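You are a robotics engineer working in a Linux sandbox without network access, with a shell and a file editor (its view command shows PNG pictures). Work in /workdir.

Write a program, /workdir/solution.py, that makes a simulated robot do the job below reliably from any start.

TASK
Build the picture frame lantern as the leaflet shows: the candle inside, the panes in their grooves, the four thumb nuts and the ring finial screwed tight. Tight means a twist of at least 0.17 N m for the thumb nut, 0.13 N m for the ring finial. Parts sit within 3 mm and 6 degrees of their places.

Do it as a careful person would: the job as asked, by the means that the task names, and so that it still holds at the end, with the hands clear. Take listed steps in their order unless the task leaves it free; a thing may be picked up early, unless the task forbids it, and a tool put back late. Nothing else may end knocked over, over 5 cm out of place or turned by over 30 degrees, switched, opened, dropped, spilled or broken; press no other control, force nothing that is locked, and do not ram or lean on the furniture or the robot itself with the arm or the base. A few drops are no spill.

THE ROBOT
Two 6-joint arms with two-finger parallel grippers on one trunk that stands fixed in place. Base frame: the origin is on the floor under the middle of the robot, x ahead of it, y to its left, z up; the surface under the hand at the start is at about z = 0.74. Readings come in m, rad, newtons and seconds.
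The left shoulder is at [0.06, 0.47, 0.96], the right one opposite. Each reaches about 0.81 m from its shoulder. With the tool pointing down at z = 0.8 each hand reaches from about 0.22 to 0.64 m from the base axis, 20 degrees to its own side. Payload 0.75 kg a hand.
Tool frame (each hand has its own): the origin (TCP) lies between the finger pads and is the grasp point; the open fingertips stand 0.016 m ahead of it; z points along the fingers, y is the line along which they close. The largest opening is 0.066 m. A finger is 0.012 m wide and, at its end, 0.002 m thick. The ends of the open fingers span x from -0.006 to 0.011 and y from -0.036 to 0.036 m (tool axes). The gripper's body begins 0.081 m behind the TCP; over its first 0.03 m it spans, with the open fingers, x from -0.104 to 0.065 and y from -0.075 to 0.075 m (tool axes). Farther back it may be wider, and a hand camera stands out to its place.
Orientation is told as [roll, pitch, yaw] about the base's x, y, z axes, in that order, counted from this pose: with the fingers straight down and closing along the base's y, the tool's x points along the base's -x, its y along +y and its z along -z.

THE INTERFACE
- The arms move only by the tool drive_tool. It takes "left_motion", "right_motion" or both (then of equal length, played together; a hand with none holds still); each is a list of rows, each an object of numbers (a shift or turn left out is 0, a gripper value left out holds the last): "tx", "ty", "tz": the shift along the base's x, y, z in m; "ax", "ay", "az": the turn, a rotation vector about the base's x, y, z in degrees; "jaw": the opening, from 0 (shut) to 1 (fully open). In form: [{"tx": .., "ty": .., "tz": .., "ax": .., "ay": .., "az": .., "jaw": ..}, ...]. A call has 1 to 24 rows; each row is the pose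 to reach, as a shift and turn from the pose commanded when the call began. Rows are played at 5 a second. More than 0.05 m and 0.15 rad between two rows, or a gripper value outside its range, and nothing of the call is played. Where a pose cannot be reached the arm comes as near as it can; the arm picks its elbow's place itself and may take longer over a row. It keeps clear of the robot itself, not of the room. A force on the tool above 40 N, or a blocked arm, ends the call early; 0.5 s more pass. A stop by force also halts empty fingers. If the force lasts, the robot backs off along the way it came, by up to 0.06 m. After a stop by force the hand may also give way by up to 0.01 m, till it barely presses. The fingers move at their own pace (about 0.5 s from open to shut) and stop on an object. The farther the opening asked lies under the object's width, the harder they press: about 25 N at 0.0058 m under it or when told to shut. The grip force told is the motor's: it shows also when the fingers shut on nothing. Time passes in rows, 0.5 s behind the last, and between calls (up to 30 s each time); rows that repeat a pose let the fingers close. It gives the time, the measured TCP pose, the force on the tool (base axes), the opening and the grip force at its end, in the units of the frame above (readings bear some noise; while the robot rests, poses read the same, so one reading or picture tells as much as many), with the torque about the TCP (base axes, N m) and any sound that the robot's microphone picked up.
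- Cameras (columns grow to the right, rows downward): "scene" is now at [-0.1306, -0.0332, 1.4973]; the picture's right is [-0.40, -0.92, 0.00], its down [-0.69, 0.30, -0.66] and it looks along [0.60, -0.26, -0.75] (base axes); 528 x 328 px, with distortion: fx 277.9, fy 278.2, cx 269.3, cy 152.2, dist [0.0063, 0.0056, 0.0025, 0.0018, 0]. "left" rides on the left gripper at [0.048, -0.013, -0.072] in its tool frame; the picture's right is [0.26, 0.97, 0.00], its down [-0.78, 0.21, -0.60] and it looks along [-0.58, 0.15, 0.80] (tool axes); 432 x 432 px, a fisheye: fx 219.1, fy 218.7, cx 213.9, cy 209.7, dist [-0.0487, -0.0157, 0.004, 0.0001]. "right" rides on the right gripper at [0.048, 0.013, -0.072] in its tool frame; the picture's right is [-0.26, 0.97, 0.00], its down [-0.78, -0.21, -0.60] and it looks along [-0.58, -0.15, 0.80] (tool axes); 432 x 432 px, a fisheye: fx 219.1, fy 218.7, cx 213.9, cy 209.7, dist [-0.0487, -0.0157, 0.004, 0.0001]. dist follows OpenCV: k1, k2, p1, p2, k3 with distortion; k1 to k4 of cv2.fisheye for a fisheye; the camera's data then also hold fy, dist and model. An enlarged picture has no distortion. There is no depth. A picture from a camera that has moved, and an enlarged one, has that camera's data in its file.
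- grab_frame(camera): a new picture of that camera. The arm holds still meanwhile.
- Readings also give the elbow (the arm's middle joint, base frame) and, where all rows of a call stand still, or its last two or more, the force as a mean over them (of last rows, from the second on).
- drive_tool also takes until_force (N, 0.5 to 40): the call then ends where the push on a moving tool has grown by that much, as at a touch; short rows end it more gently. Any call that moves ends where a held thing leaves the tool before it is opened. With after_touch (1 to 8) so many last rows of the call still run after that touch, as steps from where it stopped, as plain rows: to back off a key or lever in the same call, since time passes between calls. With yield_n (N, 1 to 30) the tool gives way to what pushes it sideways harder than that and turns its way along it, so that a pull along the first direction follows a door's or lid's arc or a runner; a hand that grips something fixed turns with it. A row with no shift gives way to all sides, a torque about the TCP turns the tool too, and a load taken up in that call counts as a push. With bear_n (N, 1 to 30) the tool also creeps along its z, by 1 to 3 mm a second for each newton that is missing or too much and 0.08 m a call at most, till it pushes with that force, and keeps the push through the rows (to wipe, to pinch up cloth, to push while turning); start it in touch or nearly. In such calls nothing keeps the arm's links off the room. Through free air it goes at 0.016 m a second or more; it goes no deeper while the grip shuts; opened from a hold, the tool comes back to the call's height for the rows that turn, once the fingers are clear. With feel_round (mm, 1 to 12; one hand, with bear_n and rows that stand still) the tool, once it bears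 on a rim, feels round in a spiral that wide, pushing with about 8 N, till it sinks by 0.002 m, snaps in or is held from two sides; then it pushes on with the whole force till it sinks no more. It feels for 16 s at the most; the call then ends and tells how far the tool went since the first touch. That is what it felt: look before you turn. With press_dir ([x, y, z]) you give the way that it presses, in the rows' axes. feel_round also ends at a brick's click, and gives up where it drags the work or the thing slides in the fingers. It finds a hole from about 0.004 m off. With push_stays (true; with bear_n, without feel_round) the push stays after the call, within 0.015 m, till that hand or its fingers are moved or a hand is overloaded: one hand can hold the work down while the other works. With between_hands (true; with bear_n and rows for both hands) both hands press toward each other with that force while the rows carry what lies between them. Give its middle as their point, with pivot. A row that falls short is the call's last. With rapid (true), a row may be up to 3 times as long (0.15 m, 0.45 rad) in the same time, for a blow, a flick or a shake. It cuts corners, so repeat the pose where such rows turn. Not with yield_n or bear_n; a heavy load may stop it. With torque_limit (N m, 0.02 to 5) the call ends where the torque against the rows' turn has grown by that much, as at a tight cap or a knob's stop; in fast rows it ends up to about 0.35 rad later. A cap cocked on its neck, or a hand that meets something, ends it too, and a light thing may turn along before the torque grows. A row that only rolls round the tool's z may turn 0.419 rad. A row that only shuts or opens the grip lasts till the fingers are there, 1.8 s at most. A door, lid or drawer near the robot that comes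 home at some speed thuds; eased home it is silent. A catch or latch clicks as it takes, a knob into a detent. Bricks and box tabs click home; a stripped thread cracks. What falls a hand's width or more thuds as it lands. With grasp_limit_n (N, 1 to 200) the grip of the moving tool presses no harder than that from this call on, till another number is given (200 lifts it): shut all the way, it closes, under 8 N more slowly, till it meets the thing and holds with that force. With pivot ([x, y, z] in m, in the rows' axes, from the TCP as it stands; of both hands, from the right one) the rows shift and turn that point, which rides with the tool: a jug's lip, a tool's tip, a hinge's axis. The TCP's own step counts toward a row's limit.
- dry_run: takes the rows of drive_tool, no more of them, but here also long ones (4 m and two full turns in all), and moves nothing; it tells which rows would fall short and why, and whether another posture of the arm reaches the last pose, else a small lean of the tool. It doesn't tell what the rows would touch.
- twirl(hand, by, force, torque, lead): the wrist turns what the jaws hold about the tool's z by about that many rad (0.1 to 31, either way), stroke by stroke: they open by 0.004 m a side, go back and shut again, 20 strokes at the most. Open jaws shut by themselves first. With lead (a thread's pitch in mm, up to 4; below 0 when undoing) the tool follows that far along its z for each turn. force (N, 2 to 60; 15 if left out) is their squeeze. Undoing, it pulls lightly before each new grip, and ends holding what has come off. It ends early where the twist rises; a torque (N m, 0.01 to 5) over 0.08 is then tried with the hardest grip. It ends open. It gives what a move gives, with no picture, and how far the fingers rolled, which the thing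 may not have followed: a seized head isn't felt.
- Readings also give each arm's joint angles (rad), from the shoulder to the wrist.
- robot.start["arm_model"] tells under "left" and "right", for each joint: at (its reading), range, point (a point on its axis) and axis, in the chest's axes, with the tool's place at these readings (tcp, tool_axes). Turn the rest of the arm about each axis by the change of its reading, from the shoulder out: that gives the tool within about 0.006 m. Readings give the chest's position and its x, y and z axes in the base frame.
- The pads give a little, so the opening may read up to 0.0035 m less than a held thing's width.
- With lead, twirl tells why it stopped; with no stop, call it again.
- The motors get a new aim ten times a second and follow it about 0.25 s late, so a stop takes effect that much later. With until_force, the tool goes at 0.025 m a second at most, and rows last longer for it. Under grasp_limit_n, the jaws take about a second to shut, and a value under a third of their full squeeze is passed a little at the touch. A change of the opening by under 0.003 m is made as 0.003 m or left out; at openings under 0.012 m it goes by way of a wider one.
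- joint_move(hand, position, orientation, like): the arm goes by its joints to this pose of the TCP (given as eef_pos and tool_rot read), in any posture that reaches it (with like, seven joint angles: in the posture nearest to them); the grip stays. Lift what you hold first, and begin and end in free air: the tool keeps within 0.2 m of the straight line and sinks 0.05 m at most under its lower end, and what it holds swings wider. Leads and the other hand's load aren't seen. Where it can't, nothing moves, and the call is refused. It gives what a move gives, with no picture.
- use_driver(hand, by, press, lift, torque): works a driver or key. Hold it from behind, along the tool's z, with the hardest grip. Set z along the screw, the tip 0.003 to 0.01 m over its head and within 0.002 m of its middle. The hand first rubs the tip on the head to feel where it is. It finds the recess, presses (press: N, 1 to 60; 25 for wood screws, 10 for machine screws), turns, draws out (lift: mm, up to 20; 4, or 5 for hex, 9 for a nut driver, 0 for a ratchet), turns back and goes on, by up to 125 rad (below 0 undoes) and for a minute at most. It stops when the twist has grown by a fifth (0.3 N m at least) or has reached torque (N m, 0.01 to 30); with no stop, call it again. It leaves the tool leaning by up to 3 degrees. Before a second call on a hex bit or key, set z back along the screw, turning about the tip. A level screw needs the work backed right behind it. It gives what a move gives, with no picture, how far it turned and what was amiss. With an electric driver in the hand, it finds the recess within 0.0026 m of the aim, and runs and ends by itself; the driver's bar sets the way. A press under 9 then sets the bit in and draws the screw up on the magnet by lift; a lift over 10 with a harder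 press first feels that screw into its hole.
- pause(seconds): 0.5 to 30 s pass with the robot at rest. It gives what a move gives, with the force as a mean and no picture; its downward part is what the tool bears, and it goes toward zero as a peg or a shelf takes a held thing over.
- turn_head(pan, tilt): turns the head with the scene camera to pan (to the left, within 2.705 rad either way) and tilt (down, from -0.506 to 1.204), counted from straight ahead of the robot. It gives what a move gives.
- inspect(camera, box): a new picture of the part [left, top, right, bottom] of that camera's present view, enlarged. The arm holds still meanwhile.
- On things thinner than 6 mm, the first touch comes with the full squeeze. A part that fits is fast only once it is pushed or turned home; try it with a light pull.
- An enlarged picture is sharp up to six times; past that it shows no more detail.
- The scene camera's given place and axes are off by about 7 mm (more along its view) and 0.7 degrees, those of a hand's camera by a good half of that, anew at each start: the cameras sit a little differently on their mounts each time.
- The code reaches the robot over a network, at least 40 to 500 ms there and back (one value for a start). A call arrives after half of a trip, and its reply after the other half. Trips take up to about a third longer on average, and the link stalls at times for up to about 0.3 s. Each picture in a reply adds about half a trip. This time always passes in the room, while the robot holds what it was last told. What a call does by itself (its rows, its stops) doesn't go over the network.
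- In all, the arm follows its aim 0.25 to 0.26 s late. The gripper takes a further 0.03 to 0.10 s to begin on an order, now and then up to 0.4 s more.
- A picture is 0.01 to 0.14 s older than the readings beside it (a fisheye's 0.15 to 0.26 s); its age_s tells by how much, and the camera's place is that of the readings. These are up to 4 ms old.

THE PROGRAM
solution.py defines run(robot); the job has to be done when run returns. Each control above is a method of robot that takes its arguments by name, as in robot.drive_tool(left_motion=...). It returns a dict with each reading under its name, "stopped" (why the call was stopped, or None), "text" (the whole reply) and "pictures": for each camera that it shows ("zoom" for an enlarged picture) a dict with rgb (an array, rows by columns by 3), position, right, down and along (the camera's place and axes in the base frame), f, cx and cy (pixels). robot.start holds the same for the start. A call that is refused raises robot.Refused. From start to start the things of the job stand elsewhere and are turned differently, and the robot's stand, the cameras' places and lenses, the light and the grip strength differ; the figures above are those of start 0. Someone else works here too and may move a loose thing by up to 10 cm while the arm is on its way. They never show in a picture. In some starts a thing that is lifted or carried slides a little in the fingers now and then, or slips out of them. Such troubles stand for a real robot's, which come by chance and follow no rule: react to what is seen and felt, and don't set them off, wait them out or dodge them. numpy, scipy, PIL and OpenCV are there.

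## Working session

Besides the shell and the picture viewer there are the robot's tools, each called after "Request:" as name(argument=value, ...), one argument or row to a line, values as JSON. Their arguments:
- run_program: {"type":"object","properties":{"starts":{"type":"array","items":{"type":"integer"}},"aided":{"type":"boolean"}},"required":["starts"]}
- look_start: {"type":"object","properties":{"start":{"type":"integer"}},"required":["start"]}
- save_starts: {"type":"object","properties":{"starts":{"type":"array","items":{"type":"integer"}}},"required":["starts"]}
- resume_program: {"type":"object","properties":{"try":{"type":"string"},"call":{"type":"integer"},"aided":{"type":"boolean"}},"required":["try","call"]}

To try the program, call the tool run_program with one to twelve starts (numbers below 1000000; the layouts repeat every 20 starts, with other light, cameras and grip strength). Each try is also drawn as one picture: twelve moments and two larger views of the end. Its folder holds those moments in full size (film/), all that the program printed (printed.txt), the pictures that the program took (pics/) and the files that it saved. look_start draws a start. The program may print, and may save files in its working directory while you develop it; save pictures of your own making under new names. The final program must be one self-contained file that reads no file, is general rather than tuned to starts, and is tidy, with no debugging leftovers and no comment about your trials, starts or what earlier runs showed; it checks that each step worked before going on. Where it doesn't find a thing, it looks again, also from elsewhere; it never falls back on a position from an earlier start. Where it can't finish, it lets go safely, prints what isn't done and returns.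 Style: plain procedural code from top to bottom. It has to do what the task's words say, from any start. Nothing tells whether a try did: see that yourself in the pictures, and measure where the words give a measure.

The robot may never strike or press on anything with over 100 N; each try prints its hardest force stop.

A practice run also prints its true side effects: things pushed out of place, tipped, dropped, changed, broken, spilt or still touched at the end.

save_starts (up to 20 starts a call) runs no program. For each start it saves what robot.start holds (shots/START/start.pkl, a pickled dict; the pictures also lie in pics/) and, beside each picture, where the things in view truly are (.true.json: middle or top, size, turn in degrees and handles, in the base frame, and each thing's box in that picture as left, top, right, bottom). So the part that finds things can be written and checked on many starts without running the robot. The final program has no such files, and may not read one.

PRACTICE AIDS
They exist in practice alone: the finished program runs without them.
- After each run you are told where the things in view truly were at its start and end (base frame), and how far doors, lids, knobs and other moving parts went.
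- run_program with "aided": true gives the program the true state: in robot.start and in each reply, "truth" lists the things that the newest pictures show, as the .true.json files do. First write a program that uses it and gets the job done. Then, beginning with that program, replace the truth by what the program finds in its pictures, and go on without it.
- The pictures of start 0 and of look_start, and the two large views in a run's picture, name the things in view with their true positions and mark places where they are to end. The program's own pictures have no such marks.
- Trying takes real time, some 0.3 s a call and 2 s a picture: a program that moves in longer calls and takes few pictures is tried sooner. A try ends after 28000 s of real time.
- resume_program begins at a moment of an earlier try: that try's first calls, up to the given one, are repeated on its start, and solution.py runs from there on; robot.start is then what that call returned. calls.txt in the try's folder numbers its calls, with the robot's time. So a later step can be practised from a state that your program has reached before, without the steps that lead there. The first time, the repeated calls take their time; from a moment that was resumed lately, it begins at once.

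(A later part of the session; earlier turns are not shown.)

```bash
cd /workdir; cat src/00_head.py src/10_shapes.py
```

```text
"""Builds the picture frame lantern.

The cutting mat's printed grid is the reference for all measuring: it gives the true pose of a
camera from one picture, and with that each arm is calibrated. Parts are found and measured by
fitting their edges to pictures. Lengths are in m and poses are 4 x 4 matrices in the world frame,
which is the robot's base frame levelled on the mat. Part shapes are written in mm.
"""
from types import SimpleNamespace

import cv2
import numpy as np
from scipy import ndimage
from scipy.spatial import ConvexHull
from scipy.spatial.transform import Rotation

MM = 0.001
DEG = np.pi / 180
X, Y, Z = np.eye(3)
S = SimpleNamespace()  # everything that is learnt during a run


class Trouble(Exception):
    """A step did not work."""


# ---------------------------------------------------------------- poses

def frame(rotation=np.eye(3), position=(0, 0, 0)):
    pose = np.eye(4)
    pose[:3, :3] = rotation
    pose[:3, 3] = position
    return pose


def turn(vector):
    return Rotation.from_rotvec(vector).as_matrix()


def shift(x=0.0, y=0.0, z=0.0):
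    return frame(position=(x, y, z))


def spin(angle, axis=Z):
    return frame(turn(angle * axis))


def inverse(pose):
    return frame(pose[:3, :3].T, -pose[:3, :3].T @ pose[:3, 3])


def apply(pose, points):
    return np.asarray(points) @ pose[:3, :3].T + pose[:3, 3]


def nudge(pose, step):
    """Shifts a pose by step[:3] and turns it about its own origin by step[3:]."""
    return frame(turn(step[3:]) @ pose[:3, :3], pose[:3, 3] + step[:3])


def gap(goal, pose):
    """The step that nudges pose to goal."""
    rotation = Rotation.from_matrix(goal[:3, :3] @ pose[:3, :3].T)
    return np.r_[goal[:3, 3] - pose[:3, 3], rotation.as_rotvec()]


def norm(vectors):
    return np.linalg.norm(vectors, axis=-1)


def unit(vectors):
    return vectors / np.maximum(norm(vectors), 1e-12)[..., None]


def wrap(value, period):
    return (value + period / 2) % period - period / 2


def heading(pose):
    return np.arctan2(pose[1, 0], pose[0, 0])


def tilt(pose):
    return np.arccos(np.clip(pose[2, 2], -1, 1))


def spread(lateral, height, lean, yaw):
    """Standard deviations of a pose, given in mm and degrees."""
    return np.array([lateral * MM, lateral * MM, height * MM, lean * DEG, lean * DEG, yaw * DEG])


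# ---------------------------------------------------------------- shapes
# A shape is a list of edge samples and of convex solids. A sample is a row of point, tangent and
# radius: with a radius it stands for the outline of a round body about that tangent.

def stroke(a, b, radius=0.0, spacing=3.0):
    a, b = np.array(a, float), np.array(b, float)
    count = int(np.clip(norm(b - a) / spacing, 1, 14))
    along = (np.arange(count)[:, None] + 0.5) / count
    rows = np.c_[a + (b - a) * along, np.tile(unit(b - a), (count, 1)), np.full(count, radius)]
    return [rows, rows * [1, 1, 1, 1, 1, 1, -1]] if radius else [rows]


def outline(corners):
    return [rows for a, b in zip(corners, np.roll(corners, -1, 0)) for rows in stroke(a, b)]


def oblong(width, depth, z, at=(0, 0)):
    signs = [(-1, -1), (1, -1), (1, 1), (-1, 1)]
    return np.array([[at[0] + sx * width / 2, at[1] + sy * depth / 2, z] for sx, sy in signs])


def circle(diameter, z, at=(0, 0)):
    angle = np.linspace(0, 2 * np.pi, int(np.clip(diameter * 1.6, 12, 48)), endpoint=False)
    cos, sin, zero = np.cos(angle), np.sin(angle), 0 * angle
    return [np.c_[at[0] + diameter / 2 * cos, at[1] + diameter / 2 * sin, zero + z, -sin, cos, zero, zero]]


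def block(low, high):
    """Edges and solid between two outlines."""
    sides = [rows for a, b in zip(low, high) for rows in stroke(a, b)]
    return outline(low) + outline(high) + sides + [ConvexHull(np.r_[low, high])]


def barrel(diameter, low, high, at=(0, 0)):
    rims = circle(diameter, low, at) + circle(diameter, high, at)
    return stroke((*at, low), (*at, high), diameter / 2, 2.0) + [ConvexHull(np.concatenate(rims)[:, :3])]


def drum(diameter, low, high, at=(0, 0)):
    return barrel(diameter, low, high, at) + circle(diameter, low, at) + circle(diameter, high, at)


def slab(width, depth, low, high, at=(0, 0)):
    return [ConvexHull(np.r_[oblong(width, depth, low, at), oblong(width, depth, high, at)])]


def ball(centre, radius, tangents):
    rows = [[*centre, *tangent, side * radius] for tangent in tangents for side in (1, -1)]
    return [np.array(rows), ConvexHull(centre + radius * unit(np.r_[np.eye(3), -np.eye(3), CUBE]))]


def shape(pieces):
    edges = np.concatenate([piece for piece in pieces if isinstance(piece, np.ndarray)] + [np.zeros((0, 7))])
    hulls = [piece for piece in pieces if isinstance(piece, ConvexHull)]
    corners = np.concatenate([hull.points for hull in hulls]) * MM
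    inner = [(hull.points[::len(hull.points) // 7 | 1] + hull.points.mean(0)) / 2 * MM for hull in hulls]
    low, high = corners.min(0), corners.max(0)
    outward = unit(np.cross(edges[:, 3:6], np.random.default_rng(0).normal(size=(len(edges), 3))))
    return SimpleNamespace(
        edges=edges * [MM, MM, MM, 1, 1, 1, MM], skin=np.r_[corners, (edges[:, :3] + edges[:, 6:] * outward) * MM],
        corners=corners, inner=np.concatenate(inner),
        hulls=[hull.points * MM for hull in hulls],
        solids=[np.unique(hull.equations.round(6), axis=0) * [1, 1, 1, MM] for hull in hulls],
        middle=(low + high) / 2, radius=norm(corners - (low + high) / 2).max(), height=high[2])


# ---------------------------------------------------------------- the kit

CUBE = np.r_[oblong(2, 2, -1), oblong(2, 2, 1)]
RODS = oblong(100, 100, 0)[:, :2]


def base_shape():
    pieces = block(oblong(136, 136, 0), oblong(136, 136, 18)) + circle(37.5, 18)
    for at in RODS:
        pieces += outline(oblong(21.2, 21.2, 18, at)) + barrel(5.8, 19, 131, at) + barrel(6, 134, 144, at)
    return shape(pieces)


def ring_shape():
    tangents = unit(np.array([X, Y, Z, X + Y, X - Y]))
    return shape([piece for angle in np.arange(0.5, 16) * np.pi / 8
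                  for piece in ball(apply(spin(angle), [24.4, 0, 4.85]), 4.85, tangents)])


def post_shape():
    quarter = np.array([[2.2, -9.85, 0], [9.85, -9.85, 0], [9.85, -2.2, 0], [6, -2.2, 0], [6, 2.2, 0]])
    foot = np.concatenate([apply(spin(k * np.pi / 2), quarter) for k in range(4)])
    pieces = outline(foot + 116 * Z) + circle(7, 116) + slab(19.7, 19.7, 0, 116)
    for k, corner in enumerate(foot):
        pieces += stroke(corner, corner + 116 * Z) if k % 5 < 3 else []
        pieces += stroke(corner, foot[k + 1]) if k % 5 < 2 else []
    return shape(pieces)


def pane_shape():
    """The frame without its lower bar, which a holder hides."""
    pieces = slab(86.6, 2.8, 99.6, 108)
    for side in (1, -1):
        pieces += slab(8.4, 2.8, 0, 108, (39.1 * side, 0)) + outline(oblong(8.4, 2.8, 0, (39.1 * side, 0)))
        for x, low, high in ((43.3, 0, 108), (34.9, 22, 99.6)):
            rim = np.insert([[-x, low], [-x, high], [x, high], [x, low]], 1, 1.4 * side, 1)
            pieces += [rows for a, b in zip(rim, rim[1:]) for rows in stroke(a, b)]
    return shape(pieces)


def crown_shape():
    pieces = [piece for width in (128, 68) for z in (0, 8) for piece in outline(oblong(width, width, z))]
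    for side in (49, -49):
        pieces += slab(30, 128, 0, 8, (side, 0)) + slab(128, 30, 0, 8, (0, side))
    return shape(pieces + [piece for at in RODS for piece in circle(7.4, 8, at)])


def roof_shape():
    levels = [oblong(80, 80, 7), oblong(80, 80, 11), oblong(28, 28, 35), oblong(28, 28, 49)]
    pieces = [piece for low, high in zip(levels, levels[1:]) for piece in block(low, high)]
    return shape(pieces + barrel(6, 50, 69) + slab(66, 66, 0, 7))


def finial_shape():
    pieces = barrel(18, 0, 12) + circle(18, 0.7) + circle(18, 12)
    for angle in np.arange(24) * np.pi / 12:
        pieces += ball(29.2 * Z + apply(spin(angle, Y), 14.4 * X), 2.4, [apply(spin(angle, Y), Z)])
    return shape(pieces)


def kind(name, form, count, period, colour, width=0, hold=(0, 0, 0), heights=(0,)):
    """period: the turn after which it looks the same, 0 if it is round. It is held at hold, across its y,
    where it is width wide. heights: how high the things are that it may stand on."""
    return SimpleNamespace(name=name, form=form, count=count, period=period * DEG, colour=colour, width=width * MM,
                           hold=np.array(hold) * MM, heights=np.array(heights) * MM)


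BASE = kind("base", base_shape(), 1, 90, "pale")
CROWN = kind("crown plate", crown_shape(), 1, 90, "pale", 30, (0, 49, 6.5), (12, 0))
ROOF = kind("roof", roof_shape(), 1, 90, "dark", 28, (0, 0, 42))
POST = kind("post", post_shape(), 4, 90, "dark", 20, (0, 0, 62))
PANE = kind("pane", pane_shape(), 4, 180, "brass", 3, (0, 0, 100))
RING = kind("beaded ring", ring_shape(), 1, 22.5, "pale", 57, (0, 0, 6.5), (10, 0))
CANDLE = kind("candle", shape(drum(28, 0, 59)), 1, 0, "pale", 28, (0, 0, 40))
HOOD = kind("hood", shape(drum(46, 0, 8) + circle(9.4, 12)), 1, 0, "pale", 46, (0, 0, 6.5))
CUP = kind("candle cup", shape(drum(36, 0, 26) + circle(31.5, 26)), 1, 0, "brass", 36, (0, 0, 14))
FINIAL = kind("ring finial", finial_shape(), 1, 180, "brass", 18, (0, 0, 7.5))
NUT = kind("thumb nut", shape(barrel(22, 0, 13) + circle(22, 0.7) + circle(22, 13)), 4, 0, "brass", 22, (0, 0, 7.5))
KINDS = [BASE, CROWN, ROOF, POST, PANE, RING, CANDLE, HOOD, CUP, FINIAL, NUT]

FINGER = shape(block(oblong(7, 2, 16, (0, 1)), oblong(62, 24, -55, (0, 12))) + slab(44, 26, -81, -55, (0, 13)))
PALM = shape(block(oblong(54, 150, -115), oblong(54, 150, -81)) + block(oblong(40, 60, -110, (46, 0)), oblong(40, 60, -66, (46, 0)))
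             + block(oblong(169, 64, -150, (-19.5, 0)), oblong(169, 64, -85, (-19.5, 0))) + slab(80, 80, -260, -115))
```

```bash
cd /workdir; cat src/20_vision.py src/30_arm.py
```

```text
# ---------------------------------------------------------------- pictures

GRID = 0.02


def make_view(picture):
    left, _, right = np.linalg.svd(np.stack([picture["right"], picture["down"], picture["along"]], 1))
    pose = frame(left @ right, picture["position"])
    return SimpleNamespace(
        rgb=np.asarray(picture["rgb"], np.float32), pose=pose, told=pose, slopes=None, seen=None,
        focal=np.array([picture["f"], picture.get("fy", picture["f"])]),
        centre=np.array([picture["cx"], picture["cy"]]),
        fisheye=picture["dist"] if picture.get("model") == "fisheye" else None)


def project(view, points):
    local = (np.asarray(points) - view.pose[:3, 3]) @ view.pose[:3, :3]
    if view.fisheye is None:
        scale = 1 / np.maximum(local[..., 2], 1e-4)
    else:
        off_axis = norm(local[..., :2]) + 1e-12
        angle = np.arctan2(off_axis, local[..., 2])
        scale = angle * np.polyval([*view.fisheye[::-1], 1], angle ** 2) / off_axis
    return view.centre + view.focal * local[..., :2] * scale[..., None]


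def rays(view, pixels):
    """Directions of the pixels of an undistorted picture, in the camera's axes."""
    flat = (pixels - view.centre) / view.focal
    return unit(np.concatenate([flat, np.ones_like(flat[..., :1])], -1))


def in_picture(view, pixels, border=4):
    return ((pixels > border) & (pixels < np.array(view.rgb.shape[1::-1]) - 1 - border)).all(-1)


def pick_pixels(image, pixels):
    flat = pixels.reshape(-1, 2).astype(np.float32)
    padded = np.r_[flat, np.zeros((256 - len(flat) % 256, 2), np.float32)].reshape(-1, 256, 2)
    values = cv2.remap(image, padded, None, cv2.INTER_LINEAR, borderMode=cv2.BORDER_REPLICATE)
    return values.reshape(-1, *image.shape[2:])[:len(flat)].reshape(pixels.shape[:-1] + image.shape[2:])


def is_blue(rgb):
    return (rgb[..., 2] > 1.12 * rgb[..., 0] + 5) & (rgb[..., 2] > 60)


def grid_points(view, blur=1.3):
    """Points on the mat's lines: their rays, and the normals of the planes that hold the lines."""
    light = np.log(view.rgb @ np.float32([0.6, 0.4, 0]) + 10)
    gx, gy, xx, xy, yy = (ndimage.gaussian_filter(light, blur, order=order)
                          for order in ((0, 1), (1, 0), (0, 2), (1, 1), (2, 0)))
    mean, half = (xx + yy) / 2, np.hypot((xx - yy) / 2, xy)
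    angle = 0.5 * np.arctan2(2 * xy, xx - yy) + np.pi / 2
    across = np.stack([np.cos(angle), np.sin(angle)], -1)
    crest = across * ((gx * across[..., 0] + gy * across[..., 1]) / np.maximum(half - mean, 1e-9))[..., None]
    smooth = cv2.GaussianBlur(view.rgb, (0, 0), 1.0)
    level = np.exp(ndimage.gaussian_filter(light, 3))
    grain = np.percentile(np.r_[(half * level)[is_blue(smooth)], 0], 25) / level
    ridge = (half - mean > np.maximum(0.012 / blur ** 2, 9 * grain)) & (abs(mean + half) < 0.35 * (half - mean))
    ridge &= (abs(crest) < 0.5).all(-1)
    pixels, across = np.argwhere(ridge)[:, ::-1] + crest[ridge], across[ridge]
    one, other = (pick_pixels(smooth, pixels + across * side * 3.5 * blur) for side in (1, -1))
    keep = is_blue(one) & is_blue(other) & in_picture(view, pixels)
    keep &= abs(np.log((one[:, 0] + 10) / (other[:, 0] + 10))) < 0.15
    pixels, across = pixels[keep], across[keep]
    sight = rays(view, pixels)
    return sight, unit(np.cross(sight, rays(view, pixels + across[:, ::-1] * [1, -1])))


def lock_on_grid(sight, planes, pose):
    """A first camera pose in the grid's frame, from the lines' directions and their spacing."""
    rotation, position = pose[:3, :3], pose[:3, 3].copy()
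    for scale in (0.2, 0.15, 0.1, 0.06, 0.04, 0.03, 0.03):
        normals = planes @ rotation.T
        line = np.eye(3)[abs(normals[:, :2]).argmin(1)]
        miss, slope = (normals * line).sum(1), np.cross(normals, line)
        weighted = slope.T / (1 + (miss / scale) ** 2) ** 2
        rotation = turn(-np.linalg.solve(weighted @ slope + 1e-3 * np.eye(3), weighted @ miss)) @ rotation
    down = sight @ rotation.T
    heights = position[2] + np.arange(-0.03, 0.03, 0.0005)
    runs = [(down[:, axis] / -down[:, 2])[line[:, axis] == 0] for axis in (0, 1)]
    waves = np.stack([np.exp(2j * np.pi / GRID * np.outer(heights, run[::2])).sum(1) for run in runs], 1)
    best = abs(waves).sum(1).argmax()
    position[:2] += wrap(-np.angle(waves[best]) * GRID / (2 * np.pi) - position[:2], GRID)
    position[2] = heights[best]
    return frame(rotation, position)


def fit_grid(sight, planes, focal, guess, rough):
    """The camera pose that the mat's grid gives, the one nearest to guess, or None."""
    start = inverse(S.grid) @ guess
    steep = (sight @ start[:3, :3].T)[:, 2] < -0.25
    sight, planes = sight[steep], planes[steep]
    if len(sight) < 300:
        return None
    pose = lock_on_grid(sight, planes, start) if rough else start
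    lie = abs(planes @ pose[:3, :3].T)[:, :2]
    straight = lie.min(1) < 0.12
    sight, axis = sight[straight], lie.argmax(1)[straight]
    rows = np.arange(len(axis))
    if min(axis.sum(), len(axis) - axis.sum()) < 100:
        return None
    for scale in (12, 8, 6, 4, 3, 2, 1.5, 1, 1, 1):
        down = sight @ pose[:3, :3].T
        reach = down * (pose[2, 3] / -down[:, 2])[:, None]
        place = (pose[:3, 3] + reach)[rows, axis]
        line = np.round(place / GRID).astype(int)
        miss = place - line * GRID - S.misprint[axis, line % 200]
        slope = np.eye(3)[axis]
        slope[:, 2] = -down[rows, axis] / down[:, 2]
        noise = np.hypot(0.5 * norm(reach) * norm(slope) / focal, 0.15 * MM)
        slope = np.c_[slope, np.cross(reach, slope)]
        weighted = slope.T / (1 + (miss / noise / scale) ** 2) ** 2 / noise ** 2
        certainty = weighted @ slope + np.eye(6)
        pose = nudge(pose, -np.linalg.solve(certainty, weighted @ miss))
        pose[:2, 3] = start[:2, 3] + wrap(pose[:2, 3] - start[:2, 3], GRID)
    good = abs(miss) < 2 * noise
    if good.mean() < 0.7:
        return None
    axes = np.kron(np.eye(2), S.grid[:3, :3])
    return SimpleNamespace(pose=S.grid @ pose, certainty=axes @ certainty @ axes.T / 10,
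                           axis=axis[good], line=line[good] % 200, miss=miss[good])


def edge_slopes(view):
    """The picture without the mat's lines, and its colour gradients."""
    if view.slopes is None:
        width = 2 * int(1.0 * MM * view.focal[0] / (view.pose[2, 3] - S.grid[2, 3]) + 2) + 1
        opened = cv2.morphologyEx(view.rgb, cv2.MORPH_OPEN, np.ones((width, width), np.uint8))
        printed = is_blue(opened) & (view.rgb[..., 2] > 0.97 * view.rgb[..., 0])
        view.plain = cv2.GaussianBlur(np.where(printed[..., None], opened, view.rgb), (0, 0), 0.8)
        view.slopes = [cv2.Scharr(view.plain, -1, *order, scale=1 / 32) for order in ((1, 0), (0, 1))]
    return view.slopes


def blocked(points, eye, form, pose, margin):
    """Which of the points a shape, grown by margin, hides from the eye."""
    hidden = np.zeros(len(points), bool)
    eye, points = apply(inverse(pose), eye), apply(inverse(pose), points)
    near = np.flatnonzero(norm(np.cross(unit(points - eye), form.middle - eye)) < form.radius + 2 * abs(margin))
    for planes in form.solids if len(near) else []:
        at_eye = planes[:, :3] @ eye + planes[:, 3] - margin
        at_point = points[near] @ planes[:, :3].T + planes[:, 3] - margin
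        crossing = at_eye / np.where(abs(at_eye - at_point) < 1e-12, 1e-12, at_eye - at_point)
        enter = np.where(at_eye > 0, np.where(at_point < 0, crossing, 2), 0).max(1)
        leave = np.where((at_eye <= 0) & (at_point > 0), crossing, 1).min(1)
        hidden[near] |= enter < leave
    return hidden


def visible_edges(view, form, pose, others):
    """The edge samples in sight: their indices, points and the directions across them."""
    eye = view.pose[:3, 3]
    points, tangents = apply(pose, form.edges[:, :3]), form.edges[:, 3:6] @ pose[:3, :3].T
    sideways = np.cross(tangents, unit(points - eye))
    across, radius = unit(sideways), form.edges[:, 6:]
    sine = radius / norm(np.cross(points - eye, tangents))[:, None].clip(1e-6)
    sine = sine.clip(-1, 1)
    points = points + radius * (across * np.sqrt(1 - sine ** 2) + np.cross(tangents, across) * sine)
    seen = (norm(sideways) > 0.2) & in_picture(view, project(view, points))
    seen &= ~blocked(points, eye, form, pose, -0.15 * MM)
    for other, place, margin in others:
        seen[seen] = ~blocked(points[seen], eye, other, place, margin)
    return np.flatnonzero(seen), points[seen], across[seen]


def edge_peaks(view, points, across, reach, count=6):
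    """The picture's strongest edges across each sample: their offsets, strengths and a pixel's size."""
    pixels = project(view, points)
    normal = (project(view, points + 1e-4 * across) - pixels) / 1e-4
    tangent = unit(project(view, points + 1e-4 * np.cross(across, unit(points - view.pose[:3, 3]))) - pixels)
    square = tangent[:, ::-1] * [1, -1]
    pixel = 1 / abs((normal * square).sum(1))
    step = max(0.5 * np.median(pixel), reach / 150)
    offsets = np.arange(-int(reach / step) - 4, int(reach / step) + 5) * step
    spots = pixels[:, None] + normal[:, None] * offsets[:, None]
    gx, gy = (pick_pixels(slope, spots) for slope in edge_slopes(view))
    crosswise, lengthwise = (norm(gx * way[:, None, :1] + gy * way[:, None, 1:]) for way in (square, tangent))
    before, middle, after = crosswise[:, :-2], crosswise[:, 1:-1], crosswise[:, 2:]
    contrast = (crosswise - lengthwise).clip(0) / (pick_pixels(view.plain, spots).mean(-1) + 40)
    strength = np.where((middle > before) & (middle >= after), contrast[:, 1:-1], 0)
    strength *= in_picture(view, spots[:, 1:-1], 2)
    exact = offsets[1:-1] + step * (after - before) / (2 * (2 * middle - before - after)).clip(1e-6)
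    best = np.argsort(-strength, 1)[:, :count]
    strength = np.take_along_axis(strength, best, 1)
    found = np.where(strength > 0, np.take_along_axis(exact, best, 1), 1.0)
    return found, strength ** 2 / (strength ** 2 + 0.04 ** 2), pixel


def match_edges(slope, found, strength, pixel, certainty, centre, starts, widths):
    """Improves many trial steps at once; gives the best step and how well each sample matches."""
    steps = starts
    for width in widths:
        scale = np.hypot(width, 0.7 * pixel)
        miss = found - (steps @ slope.T)[..., None]
        match = strength * np.exp(-0.5 * (miss / scale[:, None]) ** 2)
        miss = np.take_along_axis(miss, match.argmax(-1)[..., None], -1)[..., 0]
        match = match.max(-1)
        score = match.sum(1) - ((steps - centre) @ certainty * (steps - centre)).sum(1)
        keep = np.argsort(-score)[:max(1, min(len(steps) // 2, 60))]
        steps, miss, match = steps[keep], miss[keep], match[keep]
        weighted = slope.T * (match / scale ** 2 / 4)[:, None]
        total = weighted @ slope + certainty
        pull = weighted @ miss[..., None] + ((centre - steps) @ certainty)[..., None]
        steps = steps + np.linalg.solve(total, pull)[..., 0]
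    return steps[0], match[0]


def fit_shape(views, form, guess, doubt, about=None):
    """Fits a shape's edges to pictures. views: pairs of a view and what may hide the shape in it.

    doubt: the standard deviations of guess, in the frame about or else at the shape's middle.
    The result holds the pose and the share of the edges that were matched, also for each view.
    """
    about = shift(*apply(guess, form.middle)) if about is None else about
    axes, offset = np.kron(np.eye(2), about[:3, :3]), inverse(about) @ guess
    pose, certainty = about, axes @ np.diag(1 / doubt ** 2) @ axes.T
    chance = np.random.default_rng(0)
    lever = norm(apply(offset, form.corners)).max()
    wide = max(doubt[:3].max(), doubt[3:].max() * lever / 2, 0.5 * MM)
    for search, reach in ((True, 3 * wide), (wide > 2 * MM, 2.5 * MM), (False, 1.2 * MM)):
        parts, owner = [], []
        for number, (view, others) in enumerate(views):
            _, points, across = visible_edges(view, form, pose @ offset, others)
            if len(points):
                slope = np.c_[across, np.cross(points - pose[:3, 3], across)]
                parts.append((slope, *edge_peaks(view, points, across, reach)))
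                owner += [number] * len(points)
        if len(owner) < 12:
            return SimpleNamespace(pose=guess, share=0.0, shares=np.zeros(len(views)))
        starts, widths = np.zeros((1, 6)), np.array([4, 3, 2, 1.5, 1, 1]) * 0.1 * MM
        if search:
            size = 1.0 if reach > 2.5 * MM else 0.8 * MM / wide
            starts = np.r_[starts, chance.normal(size=(500 if wide > MM else 100, 6)) * doubt * size @ axes.T]
            widths = np.geomspace(max(0.4 * wide * size, 0.4 * MM), 0.2 * MM, 9)
        step, match = match_edges(*map(np.concatenate, zip(*parts)), certainty, gap(about, pose), starts, widths)
        pose = nudge(pose, step)
    shares = np.bincount(owner, match, len(views)) / np.bincount(owner, minlength=len(views)).clip(8)
    return SimpleNamespace(pose=pose @ offset, share=match.mean(), shares=shares)

# ---------------------------------------------------------------- arms

JOINTS = [0, 1, 3, 4, 5, 6]
OPEN = 0.066
FINGERS_DOWN = frame(np.diag([-1.0, 1.0, -1.0]))
SLACK = np.array([4.0, 6.0, 5.5, 4.0, 2.0, 3.0]) * 1e-3  # how far friction lets each joint trail its aim
ENCODER_NOISE = 0.5e-3
CALIBRATION_DOUBT = np.r_[[0.04] * 6, [4 * MM] * 3, [0.008] * 3, [0.02] * 3, [0.01] * 3]


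def make_arm(name, start):
    model, chest = start["arm_model"][name], np.array(start["chest position"])
    left, _, right = np.linalg.svd(np.array(model["tool_axes"]).T)
    arm = SimpleNamespace(
        name=name, at=np.array(model["at"])[JOINTS], limits=np.array(model["range"])[JOINTS],
        pivots=np.array(model["point"])[JOINTS] + chest, axes=unit(np.array(model["axis"])[JOINTS]),
        end=frame(left @ right, np.array(model["tcp"]) + chest),
        calibration=np.zeros(18), sightings=[], correction=np.zeros(6), lag=np.array([-SLACK, SLACK]) * 0.7,
        held=None, grip=None, lens=make_view(start["pictures"][name]))
    read_arm(arm, start)
    arm.aim = arm.joints.copy()
    arm.mount = inverse(forward(arm, arm.joints)[0]) @ arm.lens.told
    return arm


def read_arm(arm, reply):
    told = frame(Rotation.from_euler("xyz", reply[arm.name + "_tool_rot"]).as_matrix(), reply[arm.name + "_eef_pos"])
    arm.joints = np.array(reply[arm.name + "_joint angles"])[JOINTS]
    pose, slope = forward(arm, arm.joints)
    scale = np.array([5, 5, 5, 1, 1, 1.0])
    slope, miss = slope * scale[:, None], gap(told @ FINGERS_DOWN, pose) * scale
    arm.joints += np.linalg.solve(slope.T @ slope + np.eye(6), slope.T @ miss)
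    arm.opening, arm.squeeze = reply[arm.name + "_grip_width"], reply[arm.name + "_finger_force"]
    arm.force, arm.torque = np.array(reply[arm.name + "_ft_force"]), np.array(reply[arm.name + "_moment"])


def forward(arm, joints):
    """The tool's pose at these joint angles, and its slope with respect to them."""
    rotations = turn(arm.axes * (joints - arm.at)[:, None])
    pose, pivots, axes = np.eye(4), [], []
    for rotation, pivot, axis in zip(rotations, arm.pivots, arm.axes):
        pivots.append(apply(pose, pivot))
        axes.append(pose[:3, :3] @ axis)
        pose = pose @ frame(rotation, pivot - rotation @ pivot)
    pose = pose @ arm.end
    return pose, np.c_[np.cross(axes, pose[:3, 3] - pivots), axes].T


def stand(arm):
    return nudge(np.eye(4), arm.calibration[12:])


def tool_pose(arm, joints=None):
    """Where the tool truly is."""
    joints = arm.joints + arm.correction if joints is None else joints
    return stand(arm) @ forward(arm, joints + arm.calibration[:6])[0]


def camera_mount(arm):
    return nudge(arm.mount, arm.calibration[6:12])


def solve_joints(arm, goal, joints):
    """The joint readings at which the tool is truly at goal, or None."""
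    goal, joints = inverse(stand(arm)) @ goal, joints + arm.calibration[:6]
    for _ in range(40):
        pose, slope = forward(arm, joints)
        miss = gap(goal, pose)
        if norm(miss) < 1e-6:
            joints = joints - arm.calibration[:6]
            inside = (joints > arm.limits[:, 0] + 0.05) & (joints < arm.limits[:, 1] - 0.05)
            return joints if inside.all() and joints[2] > 0.3 else None
        step = np.linalg.solve(slope.T @ slope + 1e-6 * np.eye(6), slope.T @ miss)
        joints = joints + step * min(1, 0.4 / abs(step).max())
    return None


def camera_slopes(arm, joints):
    """The camera's pose and its slopes with respect to the joints and to the calibration."""
    tool, by_joints = forward(arm, joints + arm.calibration[:6])
    camera = stand(arm) @ tool @ camera_mount(arm)
    by_joints[:3] += np.cross(by_joints[3:].T, apply(tool, camera_mount(arm)[:3, 3]) - tool[:3, 3]).T
    by_stand = np.eye(6)
    by_stand[:3, 3:] = np.cross(np.eye(3), camera[:3, 3]).T
    return camera, by_joints, np.c_[by_joints, np.kron(np.eye(2), tool[:3, :3]), by_stand]


def calibrate(arm):
    """Fits the joints' zeros, the camera's mount and the arm's stand to all camera poses seen so far."""
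    for _ in range(3):
        total = np.diag(CALIBRATION_DOUBT ** -2)
        pull = -total @ arm.calibration
        for joints, seen in arm.sightings:
            camera, by_joints, slope = camera_slopes(arm, joints)
            weight = np.linalg.inv(np.linalg.inv(seen.certainty) + by_joints @ by_joints.T * ENCODER_NOISE ** 2)
            miss = gap(seen.pose, camera)
            weight /= 1 + miss @ weight @ miss / 30
            total += slope.T @ weight @ slope
            pull += slope.T @ weight @ miss
        arm.calibration += np.linalg.solve(total, pull)


def command(name, **arguments):
    reply = getattr(S.robot, name)(**arguments)
    for arm in S.arms:
        if arm.name + "_eef_pos" in reply:
            before = arm.joints
            read_arm(arm, reply)
            arm.correction = np.where(abs(arm.joints - before) > 0.7e-3, 0, arm.correction)
            if arm.held is not None:
                arm.held.pose = tool_pose(arm) @ inverse(arm.grip)
    return reply


def drive(arm, aims, jaw=None, **options):
    """Plays joint aims as the rows of one call; tells whether all of them were played."""
    start = forward(arm, arm.aim)[0]
    rows = []
    for aim in aims:
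        step = gap(forward(arm, aim)[0], start)
        rows.append(dict(zip(("tx", "ty", "tz", "ax", "ay", "az"), map(float, np.r_[step[:3], step[3:] / DEG]))))
        if jaw is not None:
            rows[-1]["jaw"] = float(np.clip(jaw / OPEN, 0, 1))
    reply = command("drive_tool", **{arm.name + "_motion": rows}, **options)
    done = not reply["stopped"] and "out of reach" not in reply["text"]
    arm.aim = aims[-1].copy() if done else arm.joints.copy()
    return done



def reach(arm, goal):
    """The joint readings for a tool pose in the arm's usual posture, or None."""
    wrist = apply(goal, -0.2 * Z) - arm.pivots[1]
    if norm(wrist) > 0.62:
        return None
    bearing = np.arctan2(wrist[1], wrist[0])
    seed = np.array([bearing, 0.4, 1.3, 0, 1.4, 0])
    miss = gap(goal, tool_pose(arm, seed))
    seed[5] = np.clip(miss[3:] @ forward(arm, seed)[1][3:, 5], -2.9, 2.9)
    return solve_joints(arm, goal, seed)


def straight(arm, goal, joints=None):
    """The joint path on which the tool goes straight to goal."""
    path = [arm.joints + arm.correction if joints is None else joints]
    start = tool_pose(arm, path[0])
    step = gap(goal, start)
    count = int(max(norm(step[:3]) / 0.01, norm(step[3:]) / 0.1)) + 1
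    for number in range(1, count + 1):
        path.append(solve_joints(arm, nudge(start, step * number / count), path[-1]))
        if path[-1] is None:
            raise Trouble("a pose is out of reach")
    return path[1:]


def follow(arm, path, jaw=None, pace=1.0, **options):
    """Moves along a joint path, easing out. Each joint is led by what its friction holds it back."""
    corners = np.array([arm.joints + arm.correction, *path])
    fine = np.concatenate([np.linspace(a, b, int(abs(b - a).max() / 0.05) + 1, endpoint=False)
                           for a, b in zip(corners, corners[1:])] + [corners[-1:]])
    poses = [forward(arm, joints)[0] for joints in fine]
    steps = np.array([gap(b, a) for a, b in zip(poses, poses[1:])])
    time = np.r_[0, np.cumsum(np.maximum(norm(steps[:, :3]) / 0.03 / pace, norm(steps[:, 3:]) / 0.1) + 1e-9)]
    ticks = time[-1] * (1 - np.linspace(1, 0, int(1.4 * time[-1]) + 3) ** 1.4)
    rows = np.array([np.interp(ticks, time, column) for column in fine.T]).T
    aims, lead, ways = [], arm.aim - corners[0], np.zeros(6)
    for before, joints in zip(rows, rows[1:]):
        ways = np.where(abs(joints - before) > 2e-4, np.sign(joints - before), ways)
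        aims.append(joints + np.where(ways == 0, lead, np.where(ways > 0, arm.lag[1], arm.lag[0])))
    aims += [aims[-1]] * 2
    for first in range(0, len(aims), 24):
        if not drive(arm, aims[first:first + 24], jaw, **options):
            return False
    return True


def note_lag(arm, ways):
    """Learns how far the joints trail, after a free move in these directions."""
    trailing = arm.aim - arm.joints - arm.correction
    arm.lag = np.where(ways == 0, arm.lag, trailing + (np.array([[-1], [1]]) - ways) * 0.7 * SLACK)


def move(arm, path, jaw=None, pace=1.0):
    """Follows a path through free air."""
    before = ([arm.joints] + list(path))[-2]
    if not follow(arm, path, jaw, pace):
        raise Trouble(f"the {arm.name} arm was stopped on its way")
    note_lag(arm, np.sign(path[-1] - before) * (abs(path[-1] - before) > 0.004))
```

```bash
cd /workdir; cat src/40_looks.py src/50_plan.py
```

```text
# ---------------------------------------------------------------- the scene camera

TABLE = 0.74


def box_around(view, points, least=0):
    """The part of a picture that holds the points, at least so many pixels wide."""
    pixels, size = project(view, points), np.array(view.rgb.shape[1::-1])
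    half = np.maximum((np.ptp(pixels, axis=0) / size).max() * size, least * size / size[0]) / 2
    half = np.minimum(half, size / 2 - 2)
    middle = np.clip((pixels.min(0) + pixels.max(0)) / 2, half + 1, size - half - 1)
    return [int(value) for value in np.r_[middle - half, middle + half]]


def enlarge(camera, box):
    return make_view(command("inspect", camera=camera, box=box)["pictures"]["zoom"])


def mat_corners(view, height, spacing):
    """The corners of the largest blue patch on the table, or None."""
    x, y = np.meshgrid(np.arange(0.1, 0.9, spacing), np.arange(-0.9, 0.9, spacing))
    points = np.stack([x, y, np.full(x.shape, height)], -1)
    pixels = project(view, points)
    blue = is_blue(pick_pixels(cv2.GaussianBlur(view.rgb, (0, 0), 1.0), pixels)) & in_picture(view, pixels)
    patches = ndimage.label(ndimage.binary_opening(ndimage.binary_closing(blue, iterations=2), iterations=2))[0]
    sizes = np.bincount(patches.ravel())[1:]
    if sizes.max(initial=0) * spacing ** 2 < 0.03:
        return None
    corners = cv2.boxPoints(cv2.minAreaRect(points[patches == sizes.argmax() + 1][:, :2].astype(np.float32)))
    return np.c_[corners, np.full(4, height)]


def panorama():
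    """One sharp scene picture of the mat and what stands on it, put together from enlarged ones."""
    size, zoom = np.array(S.scene.rgb.shape[1::-1]), 1100 / S.scene.focal[0]
    rim = S.mat + 0.02 * unit(S.mat - S.mat.mean(0))
    spots = np.linspace(np.linspace(rim[0], rim[1], 30), np.linspace(rim[3], rim[2], 30), 30).reshape(-1, 3)
    pixels = np.clip(project(S.scene, np.r_[spots, spots + 0.15 * Z]), 4, size - 5)
    low, high, middle = pixels.min(0), pixels.max(0), pixels.mean(0)
    view = SimpleNamespace(**{**vars(S.scene), "focal": S.scene.focal * zoom, "centre": (S.scene.centre - low) * zoom})
    view.rgb = np.zeros((*((high - low) * zoom).astype(int)[::-1], 3), np.float32)
    half = size / zoom / 2
    cells = ((pixels - low) / (high - low + 1e-6) * np.ceil((high - low) / half / 2)).astype(int) @ [1, 100]
    groups = [pixels[cells == cell] for cell in np.unique(cells)]
    for group in sorted(groups, key=lambda group: norm(group.mean(0) - middle)):
        at = np.clip(middle, group.max(0) - half, group.min(0) + half)
        tile = enlarge("scene", [int(value) for value in np.r_[at - half - 3, at + half + 4]])
        scale = view.focal / tile.focal
        warp = np.c_[np.diag(scale), view.centre - scale * tile.centre]
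        rgb, cover = (cv2.warpAffine(image, warp, view.rgb.shape[1::-1], flags=cv2.INTER_CUBIC)
                      for image in (tile.rgb, np.pad(np.ones(np.array(tile.rgb.shape[:2]) - 4), 2)))
        both, fresh = (cover > 0.5) & (view.rgb[..., 2] > 0), (cover > 0.5) & (view.rgb[..., 2] == 0)
        gain = np.median(view.rgb[both] / rgb[both].clip(1), 0) if both.any() else 1
        view.rgb[fresh] = (gain * rgb[fresh]).clip(1)
    return view


def find_mat():
    """Turns the head to the mat and sets up the world frame on its grid; gives a picture of it."""
    for pan in (0.0, -0.6, 0.6):
        command("turn_head", pan=pan, tilt=0.95)
        S.scene = make_view(command("grab_frame", camera="scene")["pictures"]["scene"])
        S.mat = mat_corners(S.scene, TABLE, 4 * MM)
        if S.mat is None:
            continue
        way = S.mat.mean(0) + 0.05 * Z - S.scene.pose[:3, 3]
        command("turn_head", pan=float(np.arctan2(way[1], way[0])), tilt=float(np.arctan2(-way[2], norm(way[:2]))))
        S.scene = make_view(command("grab_frame", camera="scene")["pictures"]["scene"])
        view = panorama()
        if level_on_grid(view):
            return view
    raise Trouble("the mat is not in sight")


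def level_on_grid(view):
    sight, planes = grid_points(view, 1.0)
    lines = np.cross(planes @ view.pose[:3, :3].T, Z)
    S.grid = shift(z=TABLE) @ spin(np.angle(np.exp(4j * np.arctan2(lines[:, 1], lines[:, 0])).sum()) / 4)
    seen = fit_grid(sight, planes, view.focal[0], view.told, True)
    if seen is None:
        return False
    centre = S.mat.mean(0)
    told = view.told @ inverse(seen.pose)
    level = shift(*apply(told, centre)) @ spin(heading(told)) @ shift(*-centre)
    S.grid, S.scene.pose = level @ S.grid, level @ seen.pose
    view.pose = S.scene.pose
    S.mat = mat_corners(view, S.grid[2, 3], 2 * MM)
    return S.mat is not None


# ---------------------------------------------------------------- finding parts

def silhouette(view, form, pose):
    mask = np.zeros(view.rgb.shape[:2], np.uint8)
    for hull in form.hulls:
        cv2.fillConvexPoly(mask, cv2.convexHull(project(view, apply(pose, hull)).round().astype(np.int32)), 1)
    return mask > 0


def colour_masks(view):
    """Where dark, brass and pale parts may be."""
    rgb = view.plain
    blue = is_blue(rgb)
    mat = np.median(rgb[blue], 0)
    dark = rgb.max(-1) < 0.5 * mat[2]
    brass = rgb[..., 2] / mat[2] < 0.6 * rgb[..., 1] / mat[1]
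    return {"dark": dark & ~brass, "brass": brass, "pale": ~blue & ~ndimage.binary_erosion(dark, iterations=3)}


def edge_maps(view):
    """For eight directions, how surely an edge runs across it close to each pixel."""
    gx, gy = edge_slopes(view)
    angles = np.arange(8) * np.pi / 8
    sizes = [norm(gx * np.float32(np.cos(angle)) + gy * np.float32(np.sin(angle))) for angle in angles]
    contrast = (np.array(sizes) - np.roll(sizes, 4, 0)).clip(0) / (view.plain.mean(-1) + 40)
    return ndimage.gaussian_filter(contrast ** 2 / (contrast ** 2 + 0.04 ** 2), (0, 0.7, 0.7))


def nearest_pixels(view, points):
    pixels = project(view, points).round().astype(int)
    return pixels[..., 1].clip(0, view.rgb.shape[0] - 1), pixels[..., 0].clip(0, view.rgb.shape[1] - 1)


def edge_score(view, maps, form, pose, shifts):
    """How well a shape's edges meet the picture's, for each of some small shifts."""
    _, points, across = visible_edges(view, form, pose, [])
    if len(points) < 12:
        return np.zeros(len(shifts))
    points, across = points[::len(points) // 100 + 1], across[::len(points) // 100 + 1]
    along = project(view, points + MM * np.cross(across, unit(points - view.pose[:3, 3]))) - project(view, points)
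    direction = np.round(np.arctan2(along[:, 0], -along[:, 1]) * 8 / np.pi).astype(int) % 8
    return maps[(direction, *nearest_pixels(view, points + shifts[:, None]))].mean(1)


def candidates(view, maps, coloured, part_kind, rest, spots):
    """Likely poses of a part that lies as in rest, as pairs of score and pose."""
    form, found = part_kind.form, []
    period = part_kind.period if tilt(rest) < 0.1 else 2 * np.pi
    inner = np.random.default_rng(0).permutation(form.inner)[:32]
    allowed, fill = ndimage.binary_dilation(coloured, iterations=2), ndimage.gaussian_filter(coloured * 1.0, 0.8)
    for yaw in np.arange(0, period + 1e-6, 3.5 * MM / form.radius):
        pose, places, misses = spin(yaw) @ rest, spots, np.zeros(len(spots), int)
        for number, point in enumerate(apply(pose, inner[:14])):
            misses = misses + ~allowed[nearest_pixels(view, places + point)]
            places, misses = places[misses <= number // 5], misses[misses <= number // 5]
        cells = np.floor(places[:, 0] / 0.1) * 100 + np.floor(places[:, 1] / 0.1)
        for cell in np.unique(cells):
            group = places[cells == cell]
            scores = edge_score(view, maps, form, shift(*group.mean(0)) @ pose, group - group.mean(0))
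            scores *= fill[nearest_pixels(view, group[:, None] + apply(pose, inner))].mean(1)
            scores *= silhouette(view, form, shift(*group.mean(0)) @ pose).sum() ** 0.5
            for _ in range(2):
                best = group[scores.argmax()]
                found.append((scores.max(), shift(*best) @ pose))
                scores = scores * (norm(group - best) > 0.015)
    return found


def search(view, part_kind, rests, known):
    """Looks for parts of a kind all over the mat, apart from the known ones; gives the best fit or None."""
    if not hasattr(view, "maps"):
        view.maps, view.masks = edge_maps(view), colour_masks(view)
    taken = np.zeros(view.rgb.shape[:2], bool)
    for part in known:
        taken |= silhouette(view, part.kind.form, part.pose)
    coloured = view.masks[part_kind.colour] | taken
    maps = view.maps * ~ndimage.binary_dilation(taken, iterations=1)
    low, high = S.mat.min(0), S.mat.max(0)
    x, y = np.meshgrid(np.arange(low[0], high[0], 2 * MM), np.arange(low[1], high[1], 2 * MM))
    spots = np.c_[x.ravel(), y.ravel(), np.full(x.size, S.grid[2, 3])]
    found = [pair for rest in rests for pair in candidates(view, maps, coloured, part_kind, rest, spots)]
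    guesses = []
    for _, pose in sorted(found, key=lambda pair: -pair[0]):
        if len(guesses) < 5 and all(norm(gap(pose, other)[:3]) > 0.006 for other in guesses):
            guesses.append(pose)
    others = [(part.kind.form, part.pose, 1.5 * MM) for part in known]
    fits = [fit_shape([(view, others)], part_kind.form, pose, spread(1.5, 0.3, 0.6, 3)) for pose in guesses]
    for fit in fits:
        own = silhouette(view, part_kind.form, fit.pose)
        fit.share *= np.sqrt((coloured & own & ~taken).sum() / max((own & ~taken).sum(), 0.7 * own.sum(), 1))
        fit.area = own.sum()
    return max((fit for fit in fits if fit.share > 0.3), key=lambda fit: fit.share * fit.area ** 0.5, default=None)


def survey(view):
    """Finds all the parts of the kit."""
    S.parts = []
    for part_kind in KINDS:
        for _ in range(part_kind.count):
            fit = search(view, part_kind, [shift(z=height) for height in part_kind.heights], S.parts)
            if fit is None:
                raise Trouble(f"a {part_kind.name} is not in sight")
            note("found", part_kind.name, fit.share, fit.pose[:3, 3] * 1000, heading(fit.pose) / DEG)
            S.parts.append(SimpleNamespace(kind=part_kind, pose=fit.pose, view=view, built=False))


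# ---------------------------------------------------------------- the hand cameras

GRID_BOX = [110, 25, 320, 235]


def hand_shapes(tool, opening, margin):
    fingers = [tool @ spin(angle) @ shift(y=opening / 2) for angle in (0, np.pi)]
    return [(FINGER, pose, margin) for pose in fingers] + [(PALM, tool, margin)]


def in_the_way(part, own=None):
    """What may hide a part from the scene camera, or from the camera of the arm own."""
    others = [(other.kind.form, other.pose, 0.5 * MM) for other in S.parts if other is not part]
    for arm in S.arms:
        shapes = hand_shapes(tool_pose(arm), arm.opening, 1.0 * MM if arm is own else 3 * MM)
        others += shapes[:2] if arm is own else shapes
    return others


def hand_view(arm, box):
    view = enlarge(arm.name, box)
    view.pose = tool_pose(arm) @ camera_mount(arm)
    return view


def close_up(arm, points):
    """An enlarged picture of the points, from the arm's camera or, with no arm, from the scene camera."""
    if arm is None:
        view = enlarge("scene", box_around(S.scene, points, 88))
        view.pose = S.scene.pose
        return view
    arm.lens.pose = tool_pose(arm) @ camera_mount(arm)
    ahead = unit(points - arm.lens.pose[:3, 3]) @ arm.lens.pose[:3, 2] > 0.62
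    return hand_view(arm, box_around(arm.lens, points[ahead], 72) if ahead.any() else GRID_BOX)


def read_grid(view, rough=False):
    points = grid_points(view)
    return fit_grid(*points, view.focal[0], view.pose, rough) or fit_grid(*points, view.focal[0], view.pose, True)


def look(arm):
    """Corrects the joint readings by a picture of the grid; gives the picture."""
    view = hand_view(arm, GRID_BOX)
    seen = read_grid(view)
    if seen is not None:
        camera, slope, _ = camera_slopes(arm, arm.joints)
        weighted = slope.T @ seen.certainty
        total = weighted @ slope + np.eye(6) / (3 * ENCODER_NOISE) ** 2
        correction = np.linalg.solve(total, weighted @ gap(seen.pose, camera))
        note("look", correction * 1000, len(seen.miss), seen.miss.std() * 1000)
        if abs(correction).max() < 0.02:
            arm.correction = correction
            view.pose = tool_pose(arm) @ camera_mount(arm)
            view.seen = seen
    return view


def learn_from(arm, seen):
    arm.sightings.append((arm.joints.copy(), seen))
    calibrate(arm)
    arm.correction = np.zeros(6)
    for axis in (0, 1):
        lines, misses = seen.line[seen.axis == axis], seen.miss[seen.axis == axis]
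        S.misprint[axis] += 0.4 * np.bincount(lines, misses, 200) / (np.bincount(lines, minlength=200) + 60)


def grid_cell(view):
    """The grid repeats: this gives the shift of the camera, by whole cells, at which the parts fit its picture."""
    cells = np.array([[x, y, 0] for x in range(-2, 3) for y in range(-2, 3)]) @ S.grid[:3, :3].T * GRID
    near = np.array([[x, y, 0] for x in (-1, 0, 1) for y in (-1, 0, 1)]) * 0.7 * MM
    maps, votes = edge_maps(view), np.zeros(len(cells))
    for part in S.parts:
        scores = edge_score(view, maps, part.kind.form, part.pose, (near - cells[:, None]).reshape(-1, 3))
        votes += scores.reshape(len(cells), -1).max(1) ** 2
    second, first = np.sort(votes)[-2:]
    note("cell", cells[votes.argmax()], first, second)
    return cells[votes.argmax()] if first > 1.3 * second else None


def park(arm):
    """Takes the hand to its own side, out of the scene camera's view of the mat."""
    move(arm, [reach(arm, shift(0.32, arm.pivots[0][1], 1.05) @ FINGERS_DOWN)])


def calibrate_arm(arm):
    """Looks at the mat from many poses."""
    middle, side = S.mat.mean(0), np.sign(arm.pivots[0][1])
    across = np.clip(side * np.array([0.08, 0.2, 0.32]), S.mat[:, 1].min() + 0.1, S.mat[:, 1].max() - 0.1)
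    stops = [(1, 0, 0, 0), (0, 60, -20, -20), (2, 130, 25, -10), (1, 90, 0, 25), (0, 20, -10, -30), (2, -40, -25, 15),
             (1, -120, 25, -15), (0, -80, -25, -5), (2, -10, 5, -30), (1, 30, 20, 10), (0, -30, -15, -15)]
    for place, yaw, roll, pitch in stops:
        lean = frame(turn(np.array([-side * roll, pitch, 0]) * DEG) @ turn(yaw * DEG * Z))
        joints = reach(arm, shift(middle[0], across[place], middle[2]) @ lean @ shift(z=0.25) @ FINGERS_DOWN)
        if joints is None:
            continue
        move(arm, [joints])
        view = hand_view(arm, GRID_BOX)
        seen = read_grid(view, True)
        if seen is None:
            continue
        view.pose = seen.pose
        cell = grid_cell(view)
        if cell is not None:
            seen.pose = shift(*cell) @ seen.pose
            note("cal", gap(seen.pose, camera_slopes(arm, arm.joints)[0]) * 1000, len(seen.miss))
            learn_from(arm, seen)
    note("calibration", arm.name, arm.calibration * 1000)
    if len(arm.sightings) < 5:
        raise Trouble(f"the {arm.name} camera does not make out the mat")


# ---------------------------------------------------------------- planning

BITE = 11 * MM  # how far ahead of the TCP the fingertips hold a thing
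SPARE = 16 * MM  # how much wider than a part the fingers open
STRETCH = 0.594  # the farthest that the wrist is taken from the shoulder


def inside(points, form, pose, margin):
    local = apply(inverse(pose), points)
    local = local[norm(local - form.middle) < form.radius + margin]
    return len(local) > 0 and any((local @ planes[:, :3].T + planes[:, 3] < margin).all(1).any()
                                  for planes in form.solids)


def collides(shapes, parts):
    """Whether shapes, each with its pose and margin, meet the table, what stands behind the mat, or parts."""
    for form, pose, margin in shapes:
        skin = apply(pose, form.skin)
        if skin[:, 2].min() < S.grid[2, 3] + margin or (skin[:, 0] - 0.15 * (skin[:, 2] - TABLE)).max() > S.mat[:, 0].max() + 0.02:
            return True
        for part in parts:
            other = part.kind.form
            if norm(apply(pose, form.middle) - apply(part.pose, other.middle)) < form.radius + other.radius + margin:
                if inside(skin, other, part.pose, margin) or inside(apply(part.pose, other.skin), form, pose, margin):
                    return True
    return False


def lowest(form, pose):
    return apply(pose, form.corners)[:, 2].min()


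def clear_height(held):
    return 0.02 + max(apply(part.pose, part.kind.form.corners)[:, 2].max() for part in S.parts if part is not held)


def column(arm, tool, rise):
    """Tool poses from tool upward. They bend toward the shoulder where the arm could not reach."""
    poses = []
    for height in np.linspace(0, max(rise, 0), int(max(rise, 0) / 0.015) + 2):
        pose = shift(z=height) @ tool
        wrist = apply(pose, -0.2 * Z) - apply(stand(arm), arm.pivots[1])
        excess = max(norm(wrist[:2]) - np.sqrt(STRETCH ** 2 - wrist[2] ** 2), 0)
        poses.append(shift(*-excess * unit(wrist[:2])) @ pose)
    return poses


def access(arm, part, pose, grip, upright):
    """The cost of putting a part at pose, or taking it from there, going straight for upright; inf if it can't be."""
    tool, form = pose @ grip, part.kind.form
    if tilt(tool @ FINGERS_DOWN) > 52 * DEG or abs(tool[2, 1]) > 0.3:
        return np.inf
    wrists = np.array([apply(shift(z=height) @ tool, -0.2 * Z) for height in (0, upright)])
    stretch = norm(wrists - apply(stand(arm), arm.pivots[1])).max()
    joints = reach(arm, tool) if stretch < STRETCH else None
    if joints is None or abs(joints[5]) > 2.7 or joints[4] < 0.35:
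        return np.inf
    others = [other for other in S.parts if other is not part]
    for step in column(arm, tool, max(clear_height(part) - lowest(form, pose), upright)):
        shapes = hand_shapes(step, min(part.kind.width + SPARE, OPEN), 0.4 * MM)[:2] + [(PALM, step, 6 * MM)]
        if norm(step[:2, 3] - tool[:2, 3]) > MM:
            shapes.append((form, step @ inverse(grip), 8 * MM))
        if collides(shapes, others):
            return np.inf
    return tilt(tool @ FINGERS_DOWN) / (10 * DEG) + 0.3 * abs(heading(tool @ FINGERS_DOWN)) + max(stretch - 0.575, 0) / 0.02


def turns(part_kind):
    return [spin(angle) for angle in np.arange(0, 2 * np.pi - 1e-6, part_kind.period or 15 * DEG)]


def plan(arm, part, source, target, entry, leans):
    """The best way to take a part from source to target: its cost, the grip and the turned target; or None."""
    best, hold = None, shift(*part.kind.hold)
    flips = [spin(0), spin(np.pi)] if part.kind.hold[1] else [spin(0)]
    for lean in [side * angle * DEG for angle in leans for side in ((1, -1) if angle else (1,))]:
        if best is not None and best[0] < 2 * abs(lean) / (10 * DEG):
            break
        for flip in flips:
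            grip = hold @ flip @ spin(lean, Y) @ shift(z=BITE) @ FINGERS_DOWN
            takes = [access(arm, part, source @ twist, grip, 0.03) for twist in turns(part.kind)]
            if min(takes) < np.inf:
                puts = [access(arm, part, target @ twist, grip, entry + 0.012) for twist in turns(part.kind)]
                if min(takes) + min(puts) < (np.inf if best is None else best[0]):
                    best = (min(takes) + min(puts), grip, source @ turns(part.kind)[np.argmin(takes)],
                            target @ turns(part.kind)[np.argmin(puts)])
    return best and SimpleNamespace(cost=best[0], grip=best[1], source=best[2], target=best[3])


def free_spots(view, part):
    """Places on the mat with room for a part."""
    form, step = part.kind.form, 4 * MM
    x, y = np.meshgrid(*(np.arange(S.mat[:, axis].min() - 0.01, S.mat[:, axis].max() + 0.01, step) for axis in (0, 1)))
    points = np.stack([x, y, np.full(x.shape, S.grid[2, 3])], -1)
    edge_slopes(view)
    bare = is_blue(view.plain)
    if part.pose[2, 3] < S.grid[2, 3] + 2 * MM:
        bare |= ndimage.binary_dilation(silhouette(view, form, part.pose), iterations=3)
    bare = ndimage.binary_closing(bare, iterations=2)[nearest_pixels(view, points)]
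    room = ndimage.distance_transform_cdt(bare) * step
    return points[::4, ::4][room[::4, ::4] > abs(form.corners[:, :2]).max() + 0.012]
```

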